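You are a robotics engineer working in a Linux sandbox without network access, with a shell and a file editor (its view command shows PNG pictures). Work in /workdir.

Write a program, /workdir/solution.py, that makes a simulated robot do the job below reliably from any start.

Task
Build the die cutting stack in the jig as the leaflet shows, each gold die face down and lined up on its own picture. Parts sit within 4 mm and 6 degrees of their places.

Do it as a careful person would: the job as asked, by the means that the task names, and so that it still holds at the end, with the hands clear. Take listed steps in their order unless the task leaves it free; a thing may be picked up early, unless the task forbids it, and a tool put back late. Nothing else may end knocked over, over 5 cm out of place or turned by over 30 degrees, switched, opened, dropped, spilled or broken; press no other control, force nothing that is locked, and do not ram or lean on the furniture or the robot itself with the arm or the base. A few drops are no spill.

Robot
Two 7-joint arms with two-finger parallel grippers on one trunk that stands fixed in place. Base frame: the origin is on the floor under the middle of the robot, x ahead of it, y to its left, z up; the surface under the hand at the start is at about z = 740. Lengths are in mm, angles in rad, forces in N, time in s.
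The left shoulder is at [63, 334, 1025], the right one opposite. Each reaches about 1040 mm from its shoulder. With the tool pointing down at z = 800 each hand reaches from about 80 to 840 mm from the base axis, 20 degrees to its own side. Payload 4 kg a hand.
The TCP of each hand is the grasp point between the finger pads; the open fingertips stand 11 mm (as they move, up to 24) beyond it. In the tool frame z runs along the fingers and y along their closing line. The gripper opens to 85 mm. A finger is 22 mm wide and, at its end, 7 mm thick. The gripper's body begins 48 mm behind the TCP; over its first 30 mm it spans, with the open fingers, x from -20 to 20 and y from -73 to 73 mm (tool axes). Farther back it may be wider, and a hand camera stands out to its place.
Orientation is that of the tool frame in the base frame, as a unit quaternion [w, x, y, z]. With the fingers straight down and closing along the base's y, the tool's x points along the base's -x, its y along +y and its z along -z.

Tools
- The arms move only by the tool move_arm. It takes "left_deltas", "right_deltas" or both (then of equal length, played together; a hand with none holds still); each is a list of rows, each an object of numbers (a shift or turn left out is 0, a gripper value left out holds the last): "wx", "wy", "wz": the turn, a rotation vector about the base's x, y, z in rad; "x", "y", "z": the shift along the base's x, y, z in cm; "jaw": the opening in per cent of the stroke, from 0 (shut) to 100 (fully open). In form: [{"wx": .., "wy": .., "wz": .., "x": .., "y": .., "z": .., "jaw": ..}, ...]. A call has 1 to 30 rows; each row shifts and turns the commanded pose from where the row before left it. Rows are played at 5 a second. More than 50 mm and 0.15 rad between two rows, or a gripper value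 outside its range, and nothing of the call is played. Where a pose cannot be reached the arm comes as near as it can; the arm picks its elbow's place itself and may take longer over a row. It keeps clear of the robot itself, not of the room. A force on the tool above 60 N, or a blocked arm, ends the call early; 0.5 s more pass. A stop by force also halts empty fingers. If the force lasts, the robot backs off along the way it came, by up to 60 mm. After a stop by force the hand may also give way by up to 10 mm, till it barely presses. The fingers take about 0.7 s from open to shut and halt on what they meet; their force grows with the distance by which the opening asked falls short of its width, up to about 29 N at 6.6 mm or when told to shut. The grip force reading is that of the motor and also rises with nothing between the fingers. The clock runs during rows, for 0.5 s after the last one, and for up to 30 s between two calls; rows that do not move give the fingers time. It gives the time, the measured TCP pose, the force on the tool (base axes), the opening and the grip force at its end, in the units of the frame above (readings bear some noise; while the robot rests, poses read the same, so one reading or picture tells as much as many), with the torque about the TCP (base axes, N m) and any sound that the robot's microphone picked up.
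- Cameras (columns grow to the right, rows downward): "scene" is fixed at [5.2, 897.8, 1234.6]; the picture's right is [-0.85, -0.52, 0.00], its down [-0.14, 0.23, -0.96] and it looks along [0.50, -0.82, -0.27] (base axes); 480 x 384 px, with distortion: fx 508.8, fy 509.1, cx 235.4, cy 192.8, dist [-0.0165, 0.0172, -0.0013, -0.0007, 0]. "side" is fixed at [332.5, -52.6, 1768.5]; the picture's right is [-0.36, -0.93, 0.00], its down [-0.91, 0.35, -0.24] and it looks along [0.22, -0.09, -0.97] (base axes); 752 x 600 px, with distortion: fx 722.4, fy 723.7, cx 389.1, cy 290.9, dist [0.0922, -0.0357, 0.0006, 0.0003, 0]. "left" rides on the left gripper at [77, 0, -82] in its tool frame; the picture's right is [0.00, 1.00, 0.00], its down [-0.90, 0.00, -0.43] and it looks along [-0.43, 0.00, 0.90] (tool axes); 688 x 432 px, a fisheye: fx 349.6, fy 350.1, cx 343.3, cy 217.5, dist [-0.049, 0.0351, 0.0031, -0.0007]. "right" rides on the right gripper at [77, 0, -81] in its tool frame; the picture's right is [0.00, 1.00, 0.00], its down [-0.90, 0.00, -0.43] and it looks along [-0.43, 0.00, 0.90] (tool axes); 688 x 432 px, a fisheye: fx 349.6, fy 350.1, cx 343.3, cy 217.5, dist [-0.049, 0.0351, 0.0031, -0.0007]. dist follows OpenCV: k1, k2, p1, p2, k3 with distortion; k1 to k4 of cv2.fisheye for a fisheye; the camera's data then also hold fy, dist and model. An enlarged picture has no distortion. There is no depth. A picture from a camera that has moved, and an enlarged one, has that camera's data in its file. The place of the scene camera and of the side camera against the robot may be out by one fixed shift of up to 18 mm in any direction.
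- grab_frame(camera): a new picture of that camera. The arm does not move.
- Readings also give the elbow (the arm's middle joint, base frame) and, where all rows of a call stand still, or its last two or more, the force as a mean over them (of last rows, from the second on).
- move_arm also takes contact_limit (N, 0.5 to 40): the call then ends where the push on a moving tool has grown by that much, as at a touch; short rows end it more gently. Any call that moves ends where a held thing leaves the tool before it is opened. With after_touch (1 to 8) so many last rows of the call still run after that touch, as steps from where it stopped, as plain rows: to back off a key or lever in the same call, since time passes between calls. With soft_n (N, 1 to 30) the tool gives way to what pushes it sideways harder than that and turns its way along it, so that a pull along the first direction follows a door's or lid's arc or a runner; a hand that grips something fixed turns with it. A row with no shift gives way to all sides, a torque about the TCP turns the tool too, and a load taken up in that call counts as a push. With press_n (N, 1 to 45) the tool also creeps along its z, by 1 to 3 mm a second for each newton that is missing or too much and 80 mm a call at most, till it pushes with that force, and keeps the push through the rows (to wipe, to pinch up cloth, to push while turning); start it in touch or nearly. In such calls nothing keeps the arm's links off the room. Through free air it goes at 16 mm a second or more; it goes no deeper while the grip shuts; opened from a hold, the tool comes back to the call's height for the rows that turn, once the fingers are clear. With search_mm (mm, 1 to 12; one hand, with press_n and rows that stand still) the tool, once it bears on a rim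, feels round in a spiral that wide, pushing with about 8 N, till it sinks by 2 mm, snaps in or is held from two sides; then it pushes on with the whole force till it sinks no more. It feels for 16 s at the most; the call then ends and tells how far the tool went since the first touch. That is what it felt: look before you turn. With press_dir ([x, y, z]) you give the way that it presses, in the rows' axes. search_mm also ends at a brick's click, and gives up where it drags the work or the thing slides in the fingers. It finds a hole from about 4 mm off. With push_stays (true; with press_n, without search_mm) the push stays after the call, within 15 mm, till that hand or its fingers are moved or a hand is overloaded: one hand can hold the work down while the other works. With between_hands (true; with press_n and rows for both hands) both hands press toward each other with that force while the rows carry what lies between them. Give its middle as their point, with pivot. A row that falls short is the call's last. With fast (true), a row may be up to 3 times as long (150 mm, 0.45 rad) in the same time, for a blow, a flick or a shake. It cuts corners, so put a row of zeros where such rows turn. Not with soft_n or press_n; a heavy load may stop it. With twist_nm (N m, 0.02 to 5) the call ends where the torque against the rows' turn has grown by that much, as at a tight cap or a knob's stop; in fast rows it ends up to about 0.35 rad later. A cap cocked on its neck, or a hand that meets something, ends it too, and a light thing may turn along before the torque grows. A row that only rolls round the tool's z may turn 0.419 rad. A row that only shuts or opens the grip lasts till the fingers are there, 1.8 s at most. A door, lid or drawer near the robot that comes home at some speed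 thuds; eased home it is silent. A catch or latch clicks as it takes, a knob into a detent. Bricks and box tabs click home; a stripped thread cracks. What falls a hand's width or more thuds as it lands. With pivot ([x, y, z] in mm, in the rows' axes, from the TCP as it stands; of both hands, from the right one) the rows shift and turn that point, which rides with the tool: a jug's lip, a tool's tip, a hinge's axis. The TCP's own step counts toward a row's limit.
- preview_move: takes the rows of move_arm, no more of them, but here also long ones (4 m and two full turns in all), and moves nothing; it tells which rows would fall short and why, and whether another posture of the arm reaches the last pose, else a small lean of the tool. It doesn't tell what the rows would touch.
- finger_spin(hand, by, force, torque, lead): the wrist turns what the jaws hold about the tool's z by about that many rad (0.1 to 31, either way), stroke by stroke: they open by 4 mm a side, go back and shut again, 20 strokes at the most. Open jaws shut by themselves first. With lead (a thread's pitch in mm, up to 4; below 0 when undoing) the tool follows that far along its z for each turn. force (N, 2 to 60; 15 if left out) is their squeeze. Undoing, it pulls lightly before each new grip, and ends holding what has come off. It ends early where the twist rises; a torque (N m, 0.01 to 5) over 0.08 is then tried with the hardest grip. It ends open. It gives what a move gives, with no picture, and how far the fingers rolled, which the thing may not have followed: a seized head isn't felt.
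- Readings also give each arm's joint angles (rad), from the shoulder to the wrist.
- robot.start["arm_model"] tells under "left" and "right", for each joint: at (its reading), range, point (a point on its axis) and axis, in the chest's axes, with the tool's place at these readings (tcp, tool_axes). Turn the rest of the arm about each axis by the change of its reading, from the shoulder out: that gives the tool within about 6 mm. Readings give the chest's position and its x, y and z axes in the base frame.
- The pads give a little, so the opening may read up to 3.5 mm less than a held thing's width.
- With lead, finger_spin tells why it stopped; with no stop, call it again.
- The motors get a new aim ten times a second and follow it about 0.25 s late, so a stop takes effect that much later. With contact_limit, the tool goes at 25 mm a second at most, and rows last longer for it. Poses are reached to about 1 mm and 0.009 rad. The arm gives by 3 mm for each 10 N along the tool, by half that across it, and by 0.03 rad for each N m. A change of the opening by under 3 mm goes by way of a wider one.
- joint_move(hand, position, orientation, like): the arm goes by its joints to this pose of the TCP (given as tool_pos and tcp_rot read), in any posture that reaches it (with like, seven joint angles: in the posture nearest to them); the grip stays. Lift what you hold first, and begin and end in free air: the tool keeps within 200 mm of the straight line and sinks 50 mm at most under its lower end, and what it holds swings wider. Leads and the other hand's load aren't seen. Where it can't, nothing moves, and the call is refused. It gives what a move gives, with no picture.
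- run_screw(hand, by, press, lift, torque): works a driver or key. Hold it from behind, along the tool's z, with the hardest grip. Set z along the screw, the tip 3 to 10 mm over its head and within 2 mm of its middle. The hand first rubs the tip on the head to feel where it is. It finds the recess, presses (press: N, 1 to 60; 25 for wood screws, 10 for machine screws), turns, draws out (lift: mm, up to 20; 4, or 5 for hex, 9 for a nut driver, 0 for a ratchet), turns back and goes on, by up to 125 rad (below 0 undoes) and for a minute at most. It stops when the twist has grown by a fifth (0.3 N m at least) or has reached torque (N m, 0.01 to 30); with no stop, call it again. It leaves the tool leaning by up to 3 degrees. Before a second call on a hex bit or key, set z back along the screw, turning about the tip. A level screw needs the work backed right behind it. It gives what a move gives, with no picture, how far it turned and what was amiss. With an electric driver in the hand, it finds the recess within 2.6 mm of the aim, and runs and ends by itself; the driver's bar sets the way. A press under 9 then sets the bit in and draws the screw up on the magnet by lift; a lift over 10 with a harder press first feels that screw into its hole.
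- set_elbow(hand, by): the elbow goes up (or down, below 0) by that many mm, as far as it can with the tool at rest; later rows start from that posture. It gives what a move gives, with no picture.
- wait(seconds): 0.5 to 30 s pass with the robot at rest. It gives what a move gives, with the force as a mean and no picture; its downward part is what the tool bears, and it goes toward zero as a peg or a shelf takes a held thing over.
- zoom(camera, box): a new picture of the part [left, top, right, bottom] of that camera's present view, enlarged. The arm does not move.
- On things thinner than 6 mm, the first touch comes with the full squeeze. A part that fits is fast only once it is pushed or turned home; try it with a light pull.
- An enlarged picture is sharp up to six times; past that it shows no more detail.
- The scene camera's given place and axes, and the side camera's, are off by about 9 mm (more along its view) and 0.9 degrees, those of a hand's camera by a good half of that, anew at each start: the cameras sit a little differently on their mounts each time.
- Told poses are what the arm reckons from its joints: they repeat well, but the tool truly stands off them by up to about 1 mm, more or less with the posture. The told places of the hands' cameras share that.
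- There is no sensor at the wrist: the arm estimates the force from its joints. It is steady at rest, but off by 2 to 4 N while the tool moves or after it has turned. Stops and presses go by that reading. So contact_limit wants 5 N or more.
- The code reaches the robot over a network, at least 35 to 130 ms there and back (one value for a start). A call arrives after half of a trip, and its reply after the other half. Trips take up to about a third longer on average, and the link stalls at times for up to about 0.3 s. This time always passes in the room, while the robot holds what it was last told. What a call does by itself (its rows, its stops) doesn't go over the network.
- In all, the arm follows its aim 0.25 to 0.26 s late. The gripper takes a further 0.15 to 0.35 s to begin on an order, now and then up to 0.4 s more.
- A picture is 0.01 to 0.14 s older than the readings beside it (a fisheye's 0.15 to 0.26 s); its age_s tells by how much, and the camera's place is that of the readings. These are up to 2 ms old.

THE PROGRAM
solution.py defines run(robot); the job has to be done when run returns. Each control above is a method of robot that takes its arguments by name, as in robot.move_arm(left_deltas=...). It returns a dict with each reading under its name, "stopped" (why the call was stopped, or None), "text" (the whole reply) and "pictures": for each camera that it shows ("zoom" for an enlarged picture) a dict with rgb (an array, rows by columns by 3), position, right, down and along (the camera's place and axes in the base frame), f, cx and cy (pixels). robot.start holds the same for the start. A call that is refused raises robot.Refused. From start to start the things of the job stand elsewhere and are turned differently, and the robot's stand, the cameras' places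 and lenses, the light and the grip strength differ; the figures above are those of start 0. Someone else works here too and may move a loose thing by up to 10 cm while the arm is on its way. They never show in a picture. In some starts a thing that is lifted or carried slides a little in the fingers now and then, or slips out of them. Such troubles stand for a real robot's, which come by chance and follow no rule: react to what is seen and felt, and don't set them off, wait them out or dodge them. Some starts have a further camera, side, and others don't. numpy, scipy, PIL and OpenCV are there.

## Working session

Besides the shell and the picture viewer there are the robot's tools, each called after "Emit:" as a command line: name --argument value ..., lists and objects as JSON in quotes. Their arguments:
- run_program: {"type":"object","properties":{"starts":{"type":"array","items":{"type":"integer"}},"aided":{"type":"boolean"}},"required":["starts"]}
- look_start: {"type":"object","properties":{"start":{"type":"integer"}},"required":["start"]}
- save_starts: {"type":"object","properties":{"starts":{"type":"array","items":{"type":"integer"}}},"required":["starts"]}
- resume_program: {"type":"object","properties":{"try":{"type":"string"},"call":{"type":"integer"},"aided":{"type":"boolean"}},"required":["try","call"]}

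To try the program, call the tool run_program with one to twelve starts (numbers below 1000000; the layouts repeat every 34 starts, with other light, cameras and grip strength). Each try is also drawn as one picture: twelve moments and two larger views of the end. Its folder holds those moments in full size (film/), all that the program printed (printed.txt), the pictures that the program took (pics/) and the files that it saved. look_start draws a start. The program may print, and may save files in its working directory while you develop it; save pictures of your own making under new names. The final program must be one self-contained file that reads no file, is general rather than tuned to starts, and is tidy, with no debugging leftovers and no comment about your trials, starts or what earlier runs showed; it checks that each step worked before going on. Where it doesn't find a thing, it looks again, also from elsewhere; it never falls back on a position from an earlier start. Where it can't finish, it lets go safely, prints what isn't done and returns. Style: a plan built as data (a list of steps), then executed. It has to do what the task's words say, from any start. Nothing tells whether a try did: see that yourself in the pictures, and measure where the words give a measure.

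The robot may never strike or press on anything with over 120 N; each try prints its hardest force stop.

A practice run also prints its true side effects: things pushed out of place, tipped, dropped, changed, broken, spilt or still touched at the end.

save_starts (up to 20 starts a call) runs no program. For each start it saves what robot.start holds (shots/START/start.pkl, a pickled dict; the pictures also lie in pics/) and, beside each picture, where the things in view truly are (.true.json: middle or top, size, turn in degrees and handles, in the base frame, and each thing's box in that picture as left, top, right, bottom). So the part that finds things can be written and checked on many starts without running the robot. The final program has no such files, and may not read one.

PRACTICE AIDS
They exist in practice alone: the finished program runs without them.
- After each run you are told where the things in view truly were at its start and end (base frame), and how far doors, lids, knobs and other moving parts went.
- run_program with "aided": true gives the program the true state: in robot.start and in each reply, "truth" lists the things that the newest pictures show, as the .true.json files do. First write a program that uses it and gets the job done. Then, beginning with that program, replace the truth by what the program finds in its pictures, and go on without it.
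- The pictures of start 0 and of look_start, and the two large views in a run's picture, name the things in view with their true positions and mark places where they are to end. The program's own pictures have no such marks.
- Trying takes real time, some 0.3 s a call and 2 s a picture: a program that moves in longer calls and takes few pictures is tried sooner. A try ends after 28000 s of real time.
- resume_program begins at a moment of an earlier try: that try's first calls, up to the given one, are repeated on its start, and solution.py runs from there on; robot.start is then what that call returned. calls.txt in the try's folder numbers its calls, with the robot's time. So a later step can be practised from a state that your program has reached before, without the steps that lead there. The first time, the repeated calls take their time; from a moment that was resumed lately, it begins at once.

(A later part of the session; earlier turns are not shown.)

```bash
cd /workdir && ls && wc -l src/*.py my/*.py
```

```text
my
old
pics
runs
shots
solution.py
src
start0
    15 src/00_head.py
    26 src/10_parts.py
    64 src/11_dies.py
    12 src/12_robot.py
    80 src/20_geometry.py
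   155 src/30_pictures.py
    85 src/35_search.py
    91 src/40_jig.py
    51 src/42_dies.py
    67 src/44_flat.py
   214 src/50_hand.py
    62 src/60_job.py
   195 src/62_laying.py
   143 src/64_setting.py
    44 src/70_plan.py
    55 my/base.py
    22 my/cam.py
    51 my/dev.py
     7 my/dies.py
    17 my/e1.py
    46 my/e2.py
    54 my/e3.py
    37 my/e4.py
    27 my/e5.py
     8 my/e6.py
    18 my/e7.py
    25 my/e8.py
    10 my/e9.py
     7 my/e_cal.py
    31 my/fithole.py
    29 my/fitjig.py
    36 my/fitjig2.py
    30 my/grips.py
    16 my/judge.py
    47 my/lib.py
    14 my/mkdies.py
    16 my/mont.py
   324 my/old_job.py
    24 my/outl.py
    28 my/plan.py
    14 my/sheet.py
    20 my/sheet2.py
     7 my/slides.py
    10 my/st.py
    16 my/state.py
    11 my/t.py
     8 my/track.py
  2369 total
```

```bash
cd /workdir && cat src/00_head.py src/10_parts.py src/12_robot.py src/20_geometry.py src/30_pictures.py; cut -c1-200 src/11_dies.py | head -40
```

```text
"""Builds the die cutting stack in the jig: plate, topper sheet, nine dies, shim, plate.

The left hand draws each flat part from the rack and hands it to the right hand, which lays it
down like a closing lid. The right hand also sets the dies. Everything is found with the two hand
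cameras, which are first calibrated on the jig. Lengths are in mm and angles in degrees; a pose
is a 4 x 4 matrix, in the base frame until the jig is found and in the jig's frame from then on.
"""
from collections import namedtuple
from contextlib import suppress
from itertools import product

import cv2
import numpy as np
from numpy.linalg import inv, norm
from scipy.spatial.transform import Rotation

# ---------------------------------------------------------------- the things

TABLE_Z = 740.0
WORK_CENTRE = (620.0, -80.0)

# The jig's frame: origin in the middle of the pocket's floor, x away from the red arrow, z up.
JIG_BASE, LEDGE_HEIGHT, WALL_HEIGHT, POST_HEIGHT, LEAD_IN = 8.0, 42.0, 12.0, 18.0, 4.0
POST_INNER = np.array([93.4, 56.4])
POCKET = np.array([115.4, 78.4])
POST_OUTER = np.array([123.4, 86.4])
ARROW = np.array([(-122.9, 0.0), (-97.7, 19.7), (-97.7, -19.7)])
SLOT_FLOOR, RACK_LEAN, PEG_TOP = -40.0, 1.5, -14.0

# A flat part's frame: origin in its middle, x along its length, y across, z out of its face.
Flat = namedtuple("Flat", "name length width thickness green")
PLATE = Flat("green plate", 229.0, 155.0, 3.2, True)
SHEET = Flat("topper sheet", 152.0, 152.0, 0.3, False)
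SHIM = Flat("milky shim", 229.0, 155.0, 0.8, False)

DIE_THICKNESS = 0.8
PRINT_INSET = 1.0

SHEET_LEVEL = PLATE.thickness
SHIM_LEVEL = SHEET_LEVEL + SHEET.thickness + DIE_THICKNESS
TOP_LEVEL = SHIM_LEVEL + SHIM.thickness

# ---------------------------------------------------------------- the robot

SHOULDER = (63.0, 334.0, 1025.0)
WRIST_LENGTH = 309.5
EASY_STRETCH = 710.0
STROKE = 85.0
TIP_SHUT, FINGER_LINK = 24.5, 57.15
CAMERA_PITCH = 25.5
HOME = (420.0, 380.0, 1100.0)
HOME_POSTURE = (0.0, 0.3, 0.0, 1.5, 0.0, 1.3, 1.57)
PAD_WIDTH, PAD_THICKNESS, PAD_ROUNDING = 22.0, 6.6, 3.7


# ---------------------------------------------------------------- geometry

def shift(x=0.0, y=0.0, z=0.0):
    pose = np.eye(4)
    pose[:3, 3] = x, y, z
    return pose


def turn(x=0.0, y=0.0, z=0.0):
    """The pose that turns by a rotation vector given in degrees."""
    pose = np.eye(4)
    pose[:3, :3] = cv2.Rodrigues(np.radians([float(x), float(y), float(z)]))[0]
    return pose


def nudge(six):
    return shift(*six[:3]) @ turn(*six[3:6])


def about(point, rotation):
    return shift(*point) @ rotation @ inv(shift(*point))


def level_pose(x, y, z, yaw):
    return shift(x, y, z) @ turn(z=yaw)


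def rotvec(pose):
    return Rotation.from_matrix(pose[:3, :3]).as_rotvec(degrees=True)


def yaw_of(pose):
    return np.degrees(np.arctan2(pose[1, 0], pose[0, 0]))


def wrap(degrees, period=360.0):
    return (degrees + period / 2) % period - period / 2


def apart(a, b):
    """Distance in mm and angle in degrees between two poses."""
    return norm(a[:3, 3] - b[:3, 3]), norm(rotvec(inv(a) @ b))


def blend(a, b, share):
    """The pose that lies this share of the way from a to b."""
    way = inv(a) @ b
    return a @ nudge(share * np.r_[way[:3, 3], rotvec(way)])


def carry(pose, points):
    return np.asarray(points, float) @ pose[:3, :3].T + pose[:3, 3]


def unit(vectors):
    return vectors / np.maximum(norm(vectors, axis=-1, keepdims=True), 1e-9)


def at_height(points, z=0.0):
    points = np.asarray(points, float)
    return np.concatenate([points, np.full(points.shape[:-1] + (1,), z)], -1)


def segment(a, b, step, margin=0.0):
    """Edge samples along a line: rows of a point and the edge's direction."""
    a, b = np.asarray(a, float), np.asarray(b, float)
    length, way = norm(b - a), unit(b - a)
    along = np.linspace(margin, length - margin, max(2, int((length - 2 * margin) / step) + 1))
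    return np.c_[a + along[:, None] * way, np.tile(way, (len(along), 1))]


def polygon_edges(corners, step, margin=0.0):
    return np.vstack([segment(a, b, step, margin)
                      for a, b in zip(corners, np.roll(corners, -1, 0))])


def carry_edges(pose, edges):
    return np.c_[carry(pose, edges[:, :3]), edges[:, 3:] @ pose[:3, :3].T]


# ---------------------------------------------------------------- pictures

def sample(image, pixels):
    """The image at fractional pixel places; zero outside of it."""
    pixels = np.nan_to_num(np.clip(pixels, -1e4, 1e4)).astype(np.float32)
    flat = pixels.reshape(len(pixels), -1, 2)
    values = cv2.remap(image, flat[..., 0], flat[..., 1], cv2.INTER_LINEAR)
    return values.reshape(pixels.shape[:-1] + image.shape[2:])


class View:
    """An undistorted picture placed in `frame`; `mount` corrects the camera's told pose."""

    def __init__(self, picture, mount=np.eye(4), frame=np.eye(4)):
        self.rgb = np.asarray(picture["rgb"], np.float32)
        self.smooth = cv2.GaussianBlur(self.rgb, (0, 0), 0.8)
        self.focal = picture["f"]
        self.centre = np.array([picture["cx"], picture["cy"]])
        axes = np.array([picture["right"], picture["down"], picture["along"]]).T
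        self.told = inv(frame) @ shift(*picture["position"]) @ turn(*rotvec(axes))
        self.pose = self.told @ mount
        self.clear = np.zeros(self.rgb.shape[:2], np.float32)
        self.clear[3:-3, 3:-3] = 1

    def project(self, points):
        local = (np.asarray(points, float) - self.pose[:3, 3]) @ self.pose[:3, :3]
        return local[..., :2] / np.maximum(local[..., 2:], 1.0) * self.focal + self.centre

    def pixels_per_mm(self, points):
        depth = (np.asarray(points, float) - self.pose[:3, 3]) @ self.pose[:3, 2]
        return self.focal / np.maximum(depth, 1.0)

    def on_level(self, pixels, z):
        rays = at_height((np.asarray(pixels, float) - self.centre) / self.focal, 1.0)
        rays = rays @ self.pose[:3, :3].T
        return self.pose[:3, 3] + rays * (z - self.pose[2, 3]) / rays[..., 2:]

    def project_edges(self, edges):
        """Pixel places of edge samples and the normals of the edges there."""
        pixels = self.project(edges[:, :3])
        way = unit(self.project(edges[:, :3] + 0.1 * edges[:, 3:]) - pixels)
        return pixels, np.c_[-way[:, 1], way[:, 0]]

    def cover(self, solids):
        """The mask of what convex solids, each given by its corners, cover."""
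        mask = np.zeros(self.clear.shape, np.uint8)
        for corners in solids:
            if carry(inv(self.pose), corners)[:, 2].max() < 5:
                continue
            pixels = np.clip(self.project(corners), -2e4, 2e4)
            hull = cv2.convexHull(np.round(pixels * 8).astype(np.int32))
            cv2.fillConvexPoly(mask, hull, 1, shift=3)
        return mask.astype(np.float32)

    def hide(self, solids):
        self.clear = self.clear * (1 - self.cover(solids))

    def sees(self, points):
        return sample(self.clear, self.project(points)) > 0.99


def silhouette(view, edges, solids):
    """Picks the edge samples on the outline of the solids; tells which normals point out."""
    mask = view.cover(solids)
    pixels, normals = view.project_edges(edges)
    ahead = sample(mask, pixels + 1.6 * normals)
    behind = sample(mask, pixels - 1.6 * normals)
    return np.where(abs(behind - ahead) > 0.9, np.sign(behind - ahead), 0)


def colour_change(slope, scale):
    return norm(slope, axis=-1)


def brightening(slope, scale):
    return slope[..., 0] + slope[..., 1]


def fading(red, green, blue):
    """A measure for outlines seen from above, out across which this mix of colours fades."""
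    return lambda slope, scale: -slope @ np.array([red, green, blue])


def stripe(width):
    """A measure that peaks in the middle of a stripe `width` mm wide."""
    def measure(slope, scale):
        half = max(1, round(width * scale / 2))
        both = -(np.roll(slope, half, 1) * np.roll(slope, -half, 1)).sum(-1)
        both[:, :half] = both[:, -half:] = 0
        return np.sqrt(np.maximum(both, 0))
    return measure


def seek_edges(view, edges, reach, strength, floor):
    """Finds the picture's strongest edge within `reach` mm across each sample."""
    pixels, normals = view.project_edges(edges)
    scale = np.median(view.pixels_per_mm(edges[:, :3]))
    span = int(np.clip(reach * scale, 2, 60)) + 2
    steps = np.arange(-span, span + 1.0)
    line = pixels[:, None] + steps[:, None] * normals[:, None]
    side = np.c_[normals[:, 1], -normals[:, 0]][:, None]
    profile = sum(sample(view.smooth, line + k * side) for k in (-1.5, 0, 1.5)) / 3
    power = strength((profile[:, 2:] - profile[:, :-2]) / 2, scale)
    before, middle, after = power[:, :-2], power[:, 1:-1], power[:, 2:]
    peaks = (middle >= before) & (middle > after) & (middle > floor)
    peaks &= sample(view.clear, line[:, 2:-2]) > 0.99
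    nearness = 1 - 0.5 * (steps[2:-2] / span) ** 2
    pick = np.arange(len(edges)), np.argmax(peaks * middle * nearness, 1)
    bend = np.minimum(before[pick] - 2 * middle[pick] + after[pick], -1e-6)
    offset = steps[2:-2][pick[1]] + (before[pick] - after[pick]) / (2 * bend)
    return peaks[pick], pixels + offset[:, None] * normals, normals


Fit = namedtuple("Fit", "values share shares")


def fit_edges(views, models, place, spread, reaches, strength=colour_change, floor=3.0):
    """Fits parameters so that modelled edges fall on the edges in the pictures.

    `models` holds the edge samples for each view and `place(values, k)` gives their pose for
    view k. The values start at zero and are expected to stay within about `spread`. The result
    tells which share of the visible samples found an edge within the last of the `reaches`.
    """
    spread = np.asarray(spread, float)
    values = np.zeros(len(spread))

    def misses(trial, matches):
        parts = []
        for k, (points, found, normals, scale) in enumerate(matches):
            points = carry(place(trial, k), points)
            parts.append(((views[k].project(points) - found) * normals).sum(1) / scale)
        return parts

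    for reach in reaches:
        matches, visible = [], []
        for k, (view, model) in enumerate(zip(views, models)):
            edges = carry_edges(place(values, k), model)
            seen = view.sees(edges[:, :3])
            good, found, normals = seek_edges(view, edges, reach, strength, floor)
            good &= seen
            matches.append((model[good, :3], found[good], normals[good],
                            view.pixels_per_mm(edges[good, :3])))
            visible.append(seen.sum())
        for _ in range(5):
            miss = np.concatenate(misses(values, matches))
            slopes = np.stack([(np.concatenate(misses(values + step, matches)) - miss) / 1e-3
                               for step in 1e-3 * np.eye(len(values))], 1)
            weighted = slopes.T / ((reach / 4) ** 2 + miss ** 2) / 10
            values = values - np.linalg.solve(weighted @ slopes + np.diag(spread ** -2),
                                              weighted @ miss + values / spread ** 2)
    hits = np.array([(abs(part) < reaches[-1]).sum() for part in misses(values, matches)])
    counts = np.maximum(visible, [len(model) / 3 for model in models])
    return Fit(values, hits.sum() / counts.sum(), hits / counts)

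# The dies in the leaflet's order. picture: x, y and turn of the die's picture on the sheet.
# grip: direction and offset of a closing line at which the pads bear on three points or more.
# outline: as the die lies face down, counter-clockwise, in x, y pairs of tenths of a mm.
Die = namedtuple("Die", "picture grip outline")
DIES = {
    "tulip": Die((47.8, -47.4, -75), (7, 1), (
        -2, 217, -23, 212, -47, 197, -76, 204, -96, 198, -115, 177, -124, 143, -125, 114, -122,
        87, -109, 42, -92, 9, -76, -11, -62, -22, -39, -33, -38, -60, -46, -64, -84, -41, -101,
        -35, -120, -33, -132, -36, -142, -43, -147, -55, -149, -68, -144, -91, -134, -110, -99,
        -153, -71, -174, -37, -190, -19, -211, 1, -217, 20, -211, 38, -190, 69, -175, 105, -146,
        127, -119, 138, -101, 146, -81, 149, -64, 146, -50, 138, -39, 127, -33, 115, -31, 87,
        -38, 47, -63, 38, -60, 38, -32, 61, -21, 79, -5, 95, 18, 107, 44, 121, 99, 121, 144, 111,
        179, 91, 200, 71, 205, 44, 198, 18, 213)),
    "butterfly": Die((47.3, 2.1, -110), (90, 0), (
        196, 144, 180, 157, 161, 165, 142, 168, 121, 167, 76, 150, 52, 133, 25, 108, 0, 119, -23,
        107, -70, 145, -92, 156, -116, 164, -152, 166, -172, 160, -186, 151, -200, 137, -207,
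        123, -212, 103, -213, 84, -208, 59, -195, 30, -176, 3, -146, -27, -167, -71, -172, -96,
        -167, -127, -156, -147, -145, -156, -125, -166, -109, -168, -90, -166, -72, -160, -52,
        -148, -19, -116, 2, -120, 19, -115, 51, -146, 82, -162, 118, -167, 135, -162, 151, -152,
        167, -131, 172, -117, 174, -96, 169, -71, 147, -25, 175, 3, 195, 31, 203, 49, 211, 76,
        211, 113)),
    "wild rose": Die((47.6, 48.1, -90), (25, 3), (
        -78, 185, -94, 171, -110, 148, -133, 139, -151, 125, -164, 109, -170, 95, -174, 70, -165,
        31, -172, 9, -173, -8, -170, -28, -163, -44, -140, -69, -108, -83, -93, -104, -67, -123,
        -50, -128, -29, -129, -9, -124, 19, -111, 53, -153, 85, -179, 102, -188, 124, -195, 141,
        -196, 158, -190, 168, -181, 173, -168, 174, -153, 169, -133, 150, -97, 115, -61, 112,
        -54, 115, -30, 134, -8, 144, 13, 147, 34, 145, 52, 134, 77, 114, 98, 111, 120, 103, 142,
        80, 166, 50, 178, 14, 177, -11, 190, -32, 196, -56, 194)),
    "bow": Die((-0.2, -48.6, -80), (90, 0), (
        185, 173, 163, 183, 144, 180, 23, 112, 11, 108, -19, 109, -148, 179, -170, 180, -190,
        167, -197, 155, -200, 141, -209, 5, -204, -17, -192, -31, -172, -39, -157, -37, -98, -20,
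        -93, -21, -90, -25, -143, -125, -143, -150, -130, -171, -117, -179, -100, -183, -85,
        -181, -71, -174, -58, -159, -7, -72, 0, -67, 8, -72, 61, -159, 72, -172, 89, -180, 103,
        -182, 121, -176, 134, -167, 145, -146, 145, -123, 93, -32, 91, -24, 94, -19, 100, -18,
        157, -34, 174, -36, 192, -28, 205, -13, 209, 13, 199, 144, 195, 159)),
    "teacup": Die((0.0, 0.0, -90), (90, 0), (
        -180, 138, -183, 131, -181, 101, -171, 39, -160, 5, -134, -49, -140, -55, -180, -67,
        -204, -81, -209, -89, -210, -98, -206, -109, -198, -117, -162, -130, -108, -140, -60,
        -144, 12, -145, 64, -141, 124, -132, 165, -119, 183, -106, 186, -90, 182, -81, 173, -73,
```

```bash
cd /workdir && cat src/35_search.py src/40_jig.py src/42_dies.py src/44_flat.py
```

```text
Sighting = namedtuple("Sighting", "pose share")
IN_PLANE = (4, 4, 0.01, 0.01, 0.01, 6)


class Raster:
    """A square of places in the x-y plane of a pose, in which patterns are searched."""

    def __init__(self, centre, half, step):
        ticks = np.arange(-half, half + step / 2, step)
        self.places = np.stack(np.meshgrid(ticks, ticks), -1)
        self.centre, self.step = centre, step

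    def picture(self, view, z=0.0):
        """The plane as seen from straight above, and where it is visible."""
        points = carry(self.centre, at_height(self.places, z))
        pixels = view.project(points)
        blur = max(0.8, 0.4 * self.step * np.median(view.pixels_per_mm(points)))
        return (sample(cv2.GaussianBlur(view.rgb, (0, 0), blur), pixels),
                sample(view.clear, pixels) > 0.99)

    def edge_maps(self, view, contrast=3.0):
        """Cosine and sine of twice the edges' direction, fading where there is no edge."""
        image, seen = self.picture(view)
        across, down = (cv2.Sobel(image, -1, *order, scale=1 / 8) for order in ((1, 0), (0, 1)))
        maps = np.stack([(down ** 2 - across ** 2).sum(-1), -2 * (across * down).sum(-1),
                         (down ** 2 + across ** 2).sum(-1)], -1)
        maps *= cv2.erode(seen.astype(np.uint8), np.ones((5, 5)))[..., None]
        maps = cv2.GaussianBlur(maps, (0, 0), 0.7)
        return maps[..., :2] / (maps[..., 2:] + contrast ** 2)

    def correlate(self, maps, points, weights):
        """For every place, the weighted sum of the maps at the points around it."""
        cells = np.round(np.asarray(points)[:, :2] / self.step).astype(int)
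        half, size = abs(cells).max(), len(self.places)
        total = np.zeros((size, size), np.float32)
        for layer, column in zip(np.moveaxis(maps, -1, 0), np.transpose(weights)):
            padded = np.pad(layer, half)
            for (x, y), weight in zip(cells + half, column):
                total += np.float32(weight) * padded[y:y + size, x:x + size]
        return total

    def match_edges(self, maps, edges, yaw):
        edges = carry_edges(turn(z=yaw), edges)
        twice = 2 * np.arctan2(edges[:, 4], edges[:, 3])
        return self.correlate(maps, edges, np.c_[np.cos(twice), np.sin(twice)] / len(edges))

    def peaks(self, score, yaws, count=1, spacing=20.0):
        """The poses at which `score(yaw)` is highest, the best first."""
        best = np.full(self.places.shape[:2], -np.inf)
        best_yaw = np.zeros(best.shape)
        for yaw in yaws:
            scores = score(yaw)
            best_yaw[scores > best] = yaw
            best = np.maximum(best, scores)
        found = []
        for _ in range(count):
            cell = np.unravel_index(np.argmax(best), best.shape)
            found.append(Sighting(self.centre @ level_pose(*self.places[cell], 0, best_yaw[cell]),
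                                  best[cell]))
            best[norm(self.places - self.places[cell], axis=-1) < spacing] = -np.inf
        return found


def fit_shape(views, edges, pose, spread=IN_PLANE, reaches=(3, 2, 1, 0.7, 0.5),
              strength=colour_change):
    """The shape's pose refined on the pictures, and the share of its outline that they show."""
    fit = fit_edges(views, [edges] * len(views), lambda values, k: pose @ nudge(values),
                    spread, reaches, strength, floor=2.0)
    return Sighting(pose @ nudge(fit.values), fit.share)


def find_shapes(view, edges, near, radius, turned, **options):
    """Sightings of a shape in the plane of the pose `near`, up to `radius` mm and `turned`
    degrees away from that pose, the clearest first."""
    size = norm(edges[:, :2], axis=1).max()
    raster = Raster(near, radius + size, max(1.0, (radius + size) / 130))
    maps = raster.edge_maps(view)
    nearby = norm(raster.places, axis=-1) <= radius
    yaws = np.linspace(-turned, turned, 2 * int(np.radians(turned) * size / 2.2) + 3)
    peaks = raster.peaks(lambda yaw: raster.match_edges(maps, edges, yaw) * nearby, yaws,
                         count=3 + int(radius / 25), spacing=np.clip(radius / 8, 2, 20))
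    return sorted((fit_shape([view], edges, peak.pose, **options) for peak in peaks),
                  key=lambda sighting: -sighting.share)


# ---------------------------------------------------------------- seeing the jig

def prism(profile, axis, start, end):
    """Corners and edge samples of a profile of (across, z) drawn out along x (0) or y (1)."""
    faces = [np.insert(np.array(profile, float), axis, at, 1) for at in (start, end)]
    edges = [polygon_edges(face, 3.0, 1.5) for face in faces]
    edges += [segment(a, b, 3.0, 1.5) for a, b in zip(*faces)]
    return np.vstack(faces), np.vstack(edges)


def jig_solids():
    """The corner posts and the arrow as convex solids, with samples of their edges."""
    def wall(axis):
        return [(POCKET[axis], 0), (POCKET[axis], WALL_HEIGHT),
                (POCKET[axis] + LEAD_IN, POST_HEIGHT), (POST_OUTER[axis], POST_HEIGHT),
                (POST_OUTER[axis], 0)]

    foot = [(POST_INNER[1], -LEDGE_HEIGHT), (POST_INNER[1], 0),
            (POST_OUTER[1], 0), (POST_OUTER[1], -LEDGE_HEIGHT)]
    post = [prism(foot, 0, POST_INNER[0], POST_OUTER[0]),
            prism(wall(1), 0, POST_INNER[0], POST_OUTER[0]),
            prism(wall(0), 1, POST_INNER[1], POCKET[1])]
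    arrow = at_height(ARROW, -LEDGE_HEIGHT)
    solids, edges = [arrow], [polygon_edges(arrow, 2.0, 2.0)]
    for (corners, samples), x, y in product(post, (1, -1), (1, -1)):
        solids.append(corners * [x, y, 1])
        edges.append(samples * [x, y, 1, x, y, 1])
    return solids, np.vstack(edges)


def spot_jig(view):
    """The jig's rough pose from its four teal posts and its red arrow, or None."""
    raster = Raster(shift(*WORK_CENTRE, TABLE_Z + JIG_BASE + LEDGE_HEIGHT), 480, 3.0)

    def tint(height, first, second, full):
        image = raster.picture(view, height)[0]
        excess = (image[..., first].min(-1) - image[..., second].max(-1)) / (image.max(-1) + 20)
        return cv2.blur(np.clip(excess / full, 0, 1), (3, 3))[..., None]

    teal, red = tint(0, [1, 2], [0], 0.15), tint(-LEDGE_HEIGHT, [0], [1, 2], 0.5)
    x, y = (POST_INNER + POST_OUTER) / 2
    posts = np.array([(x * i, y * j, 0, 0.25 if i * j else -0.15)
                      for i, j in product((-1, 0, 1), repeat=2)])
    arrow = at_height(ARROW.mean(0, keepdims=True))

    def score(yaw):
        return (raster.correlate(teal, carry(turn(z=yaw), posts[:, :3]), posts[:, 3:])
                * raster.correlate(red, carry(turn(z=yaw), arrow), [[1.0]]))

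    best, = raster.peaks(score, np.arange(-180, 180, 3))
    return best.pose if best.share > 0.5 else None


def pad_edges(gap):
    """Samples of the finger pads' outline as the hand's own camera sees it, in the tool frame."""
    tip, inner, side = tip_reach(gap), gap / 2, PAD_WIDTH / 2
    outer, corner = inner + PAD_THICKNESS, tip - PAD_ROUNDING
    corners = np.array([(side, outer, tip - 9), (side, outer, corner), (side, inner, corner),
                        (4, inner, tip - 1), (-4, inner, tip - 1), (-side, inner, corner),
                        (-side, inner, tip - 36)])
    edges = np.vstack([segment(a, b, 0.4, 1.0) for a, b in zip(corners, corners[1:])])
    return np.vstack([edges, edges * [1, -1, 1, -1, 1, -1]])


def fit_jig(views, pad_view, pads, jig, mount):
    """Refines the jig's pose and the camera's mount together; also tells how well they fit.

    `pad_view` shows the finger pads' edges `pads`. Each view of the jig may be a little off.
    """
    solids, edges = jig_solids()
    views = [*views, pad_view]
    spread = [20, 20, 5, 0.001, 0.001, 5, 6, 6, 6, 0.7, 0.7, 0.7] + [0.4] * 3 * (len(views) - 1)

    def place(values, k):
        camera = views[k].pose
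        remount = camera @ inv(nudge(values[6:])) @ inv(camera)
        if views[k] is pad_view:
            return remount
        return remount @ jig @ nudge(values) @ shift(*values[12 + 3 * k:15 + 3 * k])

    for reaches in ([12], [8], [5], [3], [2], [2, 1, 0.7]):
        models = []
        for view in views:
            view.pose = view.told @ mount
            side = silhouette(view, carry_edges(jig, edges), [carry(jig, s) for s in solids])
            models.append(np.c_[edges[:, :3], edges[:, 3:] * side[:, None]][side != 0])
        fit = fit_edges(views, models[:-1] + [pads], place, spread, reaches, brightening)
        jig, mount = jig @ nudge(fit.values), mount @ nudge(fit.values[6:])
    return jig, mount, fit.shares


# ---------------------------------------------------------------- seeing dies and their pictures

GOLD_ON_PAPER = fading(0.5, 0.5, -1)


def die_edges(name, inset=0.0, step=1.5):
    """Samples of a die's outline, drawn in by `inset` mm."""
    edges = polygon_edges(at_height(np.reshape(DIES[name].outline, (-1, 2)) / 10), step, 0.4)
    edges[:, :2] += inset * np.c_[-edges[:, 4], edges[:, 3]]
    return edges


def picture_pose(name):
    x, y, yaw = DIES[name].picture
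    return level_pose(x, y, SHEET.thickness / 2, yaw)


def print_edges(names=DIES):
    """Samples of the outlines of the printed pictures, in the sheet's frame."""
    return np.vstack([carry_edges(picture_pose(name), die_edges(name, PRINT_INSET)[::2])
                      for name in names])


def is_plain(view, name, pose):
    """A die has one colour right up to its outline, whereas its picture has a white border."""
    rim, inside, outside = (carry(pose, die_edges(name, inset)[:, :3]) for inset in (0.55, 2, -1.5))
    seen = view.sees(outside)
    rim, inside, outside = (sample(view.rgb, view.project(p))[seen] for p in (rim, inside, outside))
    return (norm(rim - inside, axis=1) < norm(rim - outside, axis=1)).sum() > 0.8 * seen.sum()


def spot_die(view, name, near, radius, turned=180, **options):
    """The die's pose in the plane of `near`, or None if it is not seen there."""
    for seen in find_shapes(view, die_edges(name), near, radius, turned, **options):
        DEBUG('spot', name, six(inv(near) @ seen.pose)[[0, 1, 5]], seen.share, is_plain(view, name, seen.pose))
        if seen.share > 0.65 and is_plain(view, name, seen.pose):
            return seen.pose
    return None


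def die_grip(name):
    """The point midway between the pads in the die's frame, with y along the closing line; the
    width between the pads there; and an opening at which they pass the die safely."""
    direction, offset = DIES[name].grip
    frame = turn(z=direction - 90) @ shift(-offset)
    x, y, _ = carry(inv(frame), die_edges(name, step=0.3)[:, :3]).T
    held, passed = y[abs(x) <= PAD_WIDTH / 2], y[abs(x) <= PAD_WIDTH / 2 + 5]
    middle = (held.min() + held.max()) / 2
    return frame @ shift(y=middle), np.ptp(held), 2 * abs(passed - middle).max() + 11


# ---------------------------------------------------------------- seeing flat parts

def rim_edges(part):
    corners = np.array([(1, 1), (-1, 1), (-1, -1), (1, -1)]) * (part.length / 2, part.width / 2)
    return polygon_edges(at_height(corners), 3.0, 8.0)


def face_edges(part):
    """The edges by which a part is measured when its face is in view."""
    return print_edges() if part is SHEET else rim_edges(part)


def looks_right(views, part, pose):
    """Tells the sheet by its print, and the plates and the shim by the colour of their rim."""
    if part is SHEET:
        facing = max(views, key=lambda view: unit(carry(inv(pose), view.pose[:3, 3]))[2])
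        edges = print_edges()
        return fit_shape([facing], edges[edges[:, 1] > -25], pose, (3, 3, 2, 2, 1, 1)).share > 0.6
    rim = carry(pose, rim_edges(part)[:, :3])
    rim = rim[rim[:, 2] > rim[:, 2].max() - 5]
    colours = [sample(view.rgb, view.project(rim))[view.sees(rim)] for view in views]
    green = min((np.median((c[:, 1] - c[:, 0]) / (c[:, 1] + 10)) for c in colours if len(c)),
                default=0.0)
    return green > 0.12 if part.green else green < 0.12


def fit_standing(views, part, pose):
    """Refines the pose of a part in the rack on its top edge and on the poorer of its sides."""
    edges = rim_edges(part)
    top = edges[edges[:, 1] > part.width / 2 - 1]
    sides = [edges[(edges[:, 4] * way > 0.5) & (edges[:, 1] > -20)] for way in (1, -1)]

    def place(values, k=0):
        return pose @ about((0, part.width / 2, 0), nudge(values))

    fit = fit_edges(views * 3, [model for model in (top, *sides) for _ in views], place,
                    (10, 0.3, 5, 0.1, 3, 0.1), (10, 6, 4, 3, 3),
                    colour_change if part is SHEET else stripe(part.thickness), 2.0)
    shares = fit.shares.reshape(3, -1)
    DEBUG('standing', part.name, place(fit.values)[:3, 3], shares.ravel(), (shares[0].min() + shares[1:].max(1).min()) / 2 > 0.72 and looks_right(views, part, place(fit.values)))
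    return Sighting(place(fit.values), (shares[0].min() + shares[1:].max(1).min()) / 2)


def find_standing(views, part, near, radius):
    """The pose of the part of this kind that stands nearest to the jig, or None."""
    half = part.length / 2
    raster = Raster(shift(near[0], near[1], SLOT_FLOOR + part.width), radius + half, 2.5)
    maps = [raster.edge_maps(view) for view in views]
    rim = segment((-half, 0, 0), (half, 0, 0), 5.0, 4.0)
    beyond = [segment((x * (half + 5), 0, 0), (x * (half + 30), 0, 0), 5.0) for x in (1, -1)]

    def score(yaw):
        on, *past = (np.min([raster.match_edges(m, edges, yaw) for m in maps], 0)
                     for edges in (rim, *beyond))
        return on - 0.7 * np.maximum(np.max(past, 0), 0)

    below_rim = turn(x=90 - RACK_LEAN) @ shift(y=-part.width / 2)
    sightings = [fit_standing(views, part, peak.pose @ below_rim)
                 for peak in raster.peaks(score, np.arange(-66, 67, 1.5), count=8, spacing=35)]
    poses = []
    for pose, share in sorted(sightings, key=lambda sighting: -sighting.share):
        if share > 0.72 and all(abs((inv(other) @ pose)[2, 3]) > 20 for other in poses):
            poses.append(pose)
    return min((pose for pose in poses if looks_right(views, part, pose)),
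               key=lambda pose: pose[1, 3], default=None)
```

```bash
cd /workdir && cat src/50_hand.py src/60_job.py
```

```text
# ---------------------------------------------------------------- the hands

class Trouble(Exception):
    """A step did not go as planned."""


class Stopped(Trouble):
    """The robot ended a move early."""


def tip_reach(gap):
    """How far the fingertips stand beyond the TCP at this opening."""
    return TIP_SHUT - FINGER_LINK + np.sqrt(FINGER_LINK ** 2 - (gap / 2 - 5.0) ** 2)


def tool_boxes(gap):
    """The hand and wrist as boxes (low corner, high corner) in the tool frame."""
    tip, inner, span = tip_reach(gap), gap / 2, 64 + 9 * gap / STROKE
    boxes = [((-38, -45, -145), (38, 45, -66)), ((-20, -span, -95), (20, span, -48)),
             ((-46, -46, -355), (46, 46, -140)), ((30, -25, -125), (112, 25, -70))]
    for half, outer, back, front in ((11, 8, tip - 38, tip), (8, 16, tip - 38, tip - 6),
                                     (20, 22, tip - 46, tip - 37), (20, 38, tip - 60, tip - 45),
                                     (20, 50, -50, tip - 59)):
        outer = min(inner + outer, span)
        boxes += [((-half, inner, back), (half, outer, front)),
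                  ((-half, -outer, back), (half, -inner, front))]
    return np.array(boxes, float)


def box_corners(low, high):
    return np.array(list(product(*zip(low, high))), float)


def pointing_down(x, y, z, yaw):
    return level_pose(x, y, z, yaw) @ turn(y=180)


class Hand:
    """One arm with its gripper and its camera. Its poses are given in `frame`."""

    def __init__(self, robot, side):
        self.robot, self.side = robot, side
        self.sign = 1 if side == "left" else -1
        self.frame, self.mount = np.eye(4), np.eye(4)
        self.shoulder = np.array(SHOULDER) * [1, self.sign, 1]
        self.home = pointing_down(HOME[0], HOME[1] * self.sign, HOME[2], 90 * self.sign)
        self.note(robot.start)
        self.aim = self.pose
        self.way_down = []
        self.lens = (robot.start["pictures"].get(side)
                     or robot.grab_frame(camera=side)["pictures"][side])
        self.camera = inv(self.pose) @ View(self.lens).pose

    def adopt_frame(self, frame):
        self.frame = self.frame @ frame
        self.pose, self.aim, self.home = (inv(frame) @ p for p in (self.pose, self.aim, self.home))
        self.shoulder = carry(inv(frame), self.shoulder)

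    def note(self, reply):
        w, x, y, z = reply[self.side + "_tcp_rot"]
        spin = Rotation.from_quat([x, y, z, w]).as_rotvec(degrees=True)
        self.pose = inv(self.frame) @ shift(*reply[self.side + "_tool_pos"]) @ turn(*spin)
        self.gap = reply[self.side + "_finger_gap"]
        self.squeeze = reply[self.side + "_gripper_force"]
        self.force = np.array(reply[self.side + "_contact_force"])
        self.joints = np.array(reply[self.side + "_joint angles"])  # DEBUG

    def heading(self, pose):
        """The tool's yaw, counted so that the wrist's stop lies at the ends of the range."""
        return wrap(yaw_of(pose) + 10 * self.sign)

    def rows(self, poses, step, swing):
        """Rows from the present aim through the poses, `step` mm and `swing` degrees at most."""
        path = [self.aim]
        for pose in poses:
            sweep = self.heading(pose) - self.heading(path[-1])
            if abs(sweep) > 150:
                halfway = turn(z=sweep / 2) @ path[-1]
                halfway[:3, 3] = (path[-1][:3, 3] + pose[:3, 3]) / 2
                path.append(halfway)
            path.append(pose)
        rows = []
        for last, pose in zip(self.frame @ path, self.frame @ path[1:]):
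            way, spin = pose[:3, 3] - last[:3, 3], rotvec(pose @ inv(last))
            count = max(1, int(np.ceil(max(norm(way) / step, norm(spin) / swing))))
            numbers = np.r_[way / 10, np.radians(spin)] / count
            rows += [dict(zip(("x", "y", "z", "wx", "wy", "wz"), numbers.tolist()))
                     for _ in range(count)]
        return rows

    def play(self, rows, goal, touching=False, **options):
        """Plays the rows. In free air, the measured pose then keeps the aim from drifting."""
        rows = rows + [{"x": 0.0}] * 2
        for first in range(0, len(rows), 30):
            reply = self.robot.move_arm(**{self.side + "_deltas": rows[first:first + 30]},
                                        **options)
            self.note(reply)
            if reply["stopped"]:
                self.aim = self.pose
                raise Stopped(reply["stopped"])
        self.aim = goal if touching else blend(goal, self.pose, 0.4)
        distance, angle = apart(self.pose, goal)
        if distance > 8 or angle > 3:
            self.aim = self.pose
            raise Trouble(f"the {self.side} hand fell short by {distance:.0f} mm, {angle:.0f} deg")

    def move(self, *poses, step=35.0, swing=7.0, jaw=None, **options):
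        """Goes through the poses; the fingers go to the opening `jaw` on the way."""
        rows = self.rows(poses, step, swing)
        if jaw is not None:
            rows[0]["jaw"] = float(np.clip(100 * jaw / STROKE, 0, 100))
        self.play(rows, poses[-1], **options)

    def touch_down(self, pose, give=2.5):
        """Sinks to the pose and on, till the arm gives by `give` mm on what lies there.

        Tells how much higher than the pose that is.
        """
        self.move(shift(z=25) @ pose, shift(z=8) @ pose, step=20)
        for depth in give + np.array([0, 1.5, 3, 4.5]):
            self.move(shift(z=-depth) @ pose, step=3, touching=True)
            if self.pose[2, 3] - self.aim[2, 3] > give - 0.8:
                return self.pose[2, 3] - pose[2, 3]
        raise Trouble("the fingertips found nothing to bear on")

    def set_jaw(self, gap, step=STROKE):
        count = int(np.ceil(abs(gap - self.gap) / step + 1e-6))
        gaps = np.linspace(self.gap, gap, count + 1)[1:]
        self.play([{"jaw": float(np.clip(100 * g / STROKE, 0, 100))} for g in gaps], self.aim)

    def drag(self, point, gap, motions):
        """Sets the fingertips on a point of a flat thing and takes it through the motions."""
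        x, y = point[:2] - self.shoulder[:2]
        upright = pointing_down(*point[:2], point[2] + 45, np.degrees(np.arctan2(-y, -x)))
        start = self.within_reach(upright, point)
        tips = (-PAD_WIDTH / 2 if apart(start, upright)[1] > 0.5 else 0, 0, tip_reach(gap))
        start = shift(*point - carry(start, tips)) @ start
        self.move(self.within_reach(shift(z=60) @ start, point), jaw=gap)
        higher = self.touch_down(start)
        touched, pressing = self.pose, self.aim
        if motions:
            self.move(*[motion @ pressing for motion in motions], step=4, swing=2, touching=True)
            x, y, _ = carry(motions[-1] @ touched, tips) - carry(self.pose, tips)
            DEBUG('drag', higher, x, y, self.force)
            self.move(shift(0.7 * x, 0.7 * y) @ self.aim, touching=True)
        self.move(shift(z=6) @ self.pose, shift(z=25) @ self.pose, step=10)
        return higher

    def let_go(self):
        """Takes what is held back to where it can rest, opens the fingers and draws them back."""
        with suppress(Trouble):
            if self.way_down and self.squeeze > 5 and self.gap > 0.1:
                self.move(*self.way_down, step=10, swing=3, contact_limit=8)
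        self.way_down = []
        with suppress(Trouble):
            self.set_jaw(self.gap + 15)
            self.move(self.aim @ shift(z=-30))

    def swing_home(self):
        """Rises, then goes home by the joints, into the posture that all moves start from."""
        risen = shift(z=max(0, self.home[2, 3] - 60 - self.aim[2, 3])) @ self.aim
        with suppress(Trouble):
            self.move(self.within_reach(risen, risen[:3, 3]))
        pose = self.frame @ self.home
        x, y, z, w = Rotation.from_matrix(pose[:3, :3]).as_quat().tolist()
        self.note(self.robot.joint_move(hand=self.side, position=pose[:3, 3].tolist(),
                                        orientation=[w, x, y, z], like=list(HOME_POSTURE)))
        self.aim = self.pose

    def stretch(self, pose):
        """How far the wrist is from the shoulder at this pose of the tool."""
        return norm(carry(pose, (0, 0, -WRIST_LENGTH)) - self.shoulder)

    def within_reach(self, pose, pivot):
        """The pose, leant about the pivot towards the shoulder as far as the reach demands."""
        x, y = unit(np.array(pivot[:2]) - self.shoulder[:2])
        for lean in range(60):
            leant = about(pivot, turn(y * lean, -x * lean)) @ pose
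            if self.stretch(leant) < EASY_STRETCH:
                break
        return leant

    def viewpoint(self, target, eye, yaw):
        """The tool pose with the camera at target + eye and the target clear of the fingers."""
        slant = np.degrees(np.arctan2(norm(eye[:2]), eye[2])) * unit(np.cross((0, 0, 1.0), eye))
        pose = (shift(*target) @ shift(*eye) @ turn(*slant) @ turn(z=yaw)
                @ turn(y=170 + CAMERA_PITCH) @ shift(*-self.camera[:3, 3]))
        return self.within_reach(pose, target)

    def solids(self, margin=1.0):
        return [carry(self.pose, box_corners(low - margin, high + margin))
                for low, high in tool_boxes(self.gap)]

    def snap(self, target, radius):
        """An enlarged picture of what lies within `radius` mm of the target."""
        local = carry(inv(self.pose @ self.camera @ self.mount), target)
        local[2] = max(local[2], 20.0)
        ends = (local[:2] + radius * np.array([(-1, -0.1), (1, 0.1)])) / local[2]
        angle = np.arctan(norm(ends, axis=1, keepdims=True))
        bent = angle * (1 + sum(k * angle ** (2 * n + 2) for n, k in enumerate(self.lens["dist"])))
        pixels = unit(ends) * bent * self.lens["f"] + [self.lens["cx"], self.lens["cy"]]
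        size = np.array(self.lens["rgb"].shape[1::-1])
        low = np.clip(pixels.min(0), 0, size - 12)
        high = np.clip(pixels.max(0), low + 12, size)
        reply = self.robot.zoom(camera=self.side, box=[int(v) for v in (*low, *high)])
        return View(reply["pictures"]["zoom"], self.mount, self.frame)

    def look(self, target, radius, other=None):
        """Like `snap`, with this hand's fingers and the other hand masked out."""
        view, own = self.snap(target, radius), self.solids()
        view.hide([own[1]] + own[4:] + (other.solids(3.0) if other else []))
        return view


# ---------------------------------------------------------------- getting ready

class Job:
    """The two hands, and what has been seen of the work so far."""

    def __init__(self, robot):
        self.left, self.right = Hand(robot, "left"), Hand(robot, "right")
        self.sheet = shift(z=SHEET_LEVEL + SHEET.thickness / 2)
        self.board_view = None

    def both_look(self, target, radius):
        return [self.left.look(target, radius, self.right),
                self.right.look(target, radius, self.left)]

    def clear_hands(self):
        """Both hands let go of what they may hold and go home."""
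        self.board_view = None
        for hand in sorted((self.right, self.left), key=lambda hand: bool(hand.way_down)):
            with suppress(hand.robot.Refused):
                hand.let_go()
                hand.swing_home()


def find_jig(hand):
    for across, eye in ((0, (-75, 125, 405)), (-120, (-150, 0, 400)), (150, (-100, -150, 420))):
        target = (WORK_CENTRE[0], WORK_CENTRE[1] + across, TABLE_Z + 40)
        hand.move(hand.viewpoint(target, eye, -60), jaw=STROKE)
        jig = spot_jig(hand.look(target, 400))
        if jig is not None:
            return jig
    raise Trouble("the jig was not found")


def measure_jig(hand, jig):
    """Looks at the jig from five places; gives its pose and corrects the camera's mount."""
    views = []
    for x, y, z, yaw in ((-175, -100, 345, 30), (-50, -20, 295, 20), (25, -10, 310, 160),
                         (0, 140, 300, 90), (0, -80, 290, 90)):
        hand.move(hand.viewpoint(jig[:3, 3], (x, y * hand.sign, z), yaw * hand.sign), jaw=STROKE)
        views.append(hand.look(jig[:3, 3], 185))
    hand.set_jaw(30)
    pad_view = hand.snap(carry(hand.pose, (0, 0, 10)), 35)
    pads = carry_edges(hand.pose, pad_edges(hand.gap))
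    jig, mount, shares = fit_jig(views, pad_view, pads, jig, hand.mount)
    DEBUG('cal', hand.side, six(jig), six(mount), shares)
    if np.median(shares) < 0.55 or shares[-1] < 0.6:
        raise Trouble(f"the {hand.side} camera does not show the jig clearly")
    hand.mount = mount
    hand.move(hand.home, jaw=STROKE)
    return jig


def calibrate(job):
    """Each hand measures the jig for itself and from then on works in the jig's frame."""
    job.left.swing_home()
    job.right.swing_home()
    by_right = measure_jig(job.right, find_jig(job.right))
    by_left = measure_jig(job.left, by_right)
    job.right.adopt_frame(by_right)
    job.left.adopt_frame(by_left)
```

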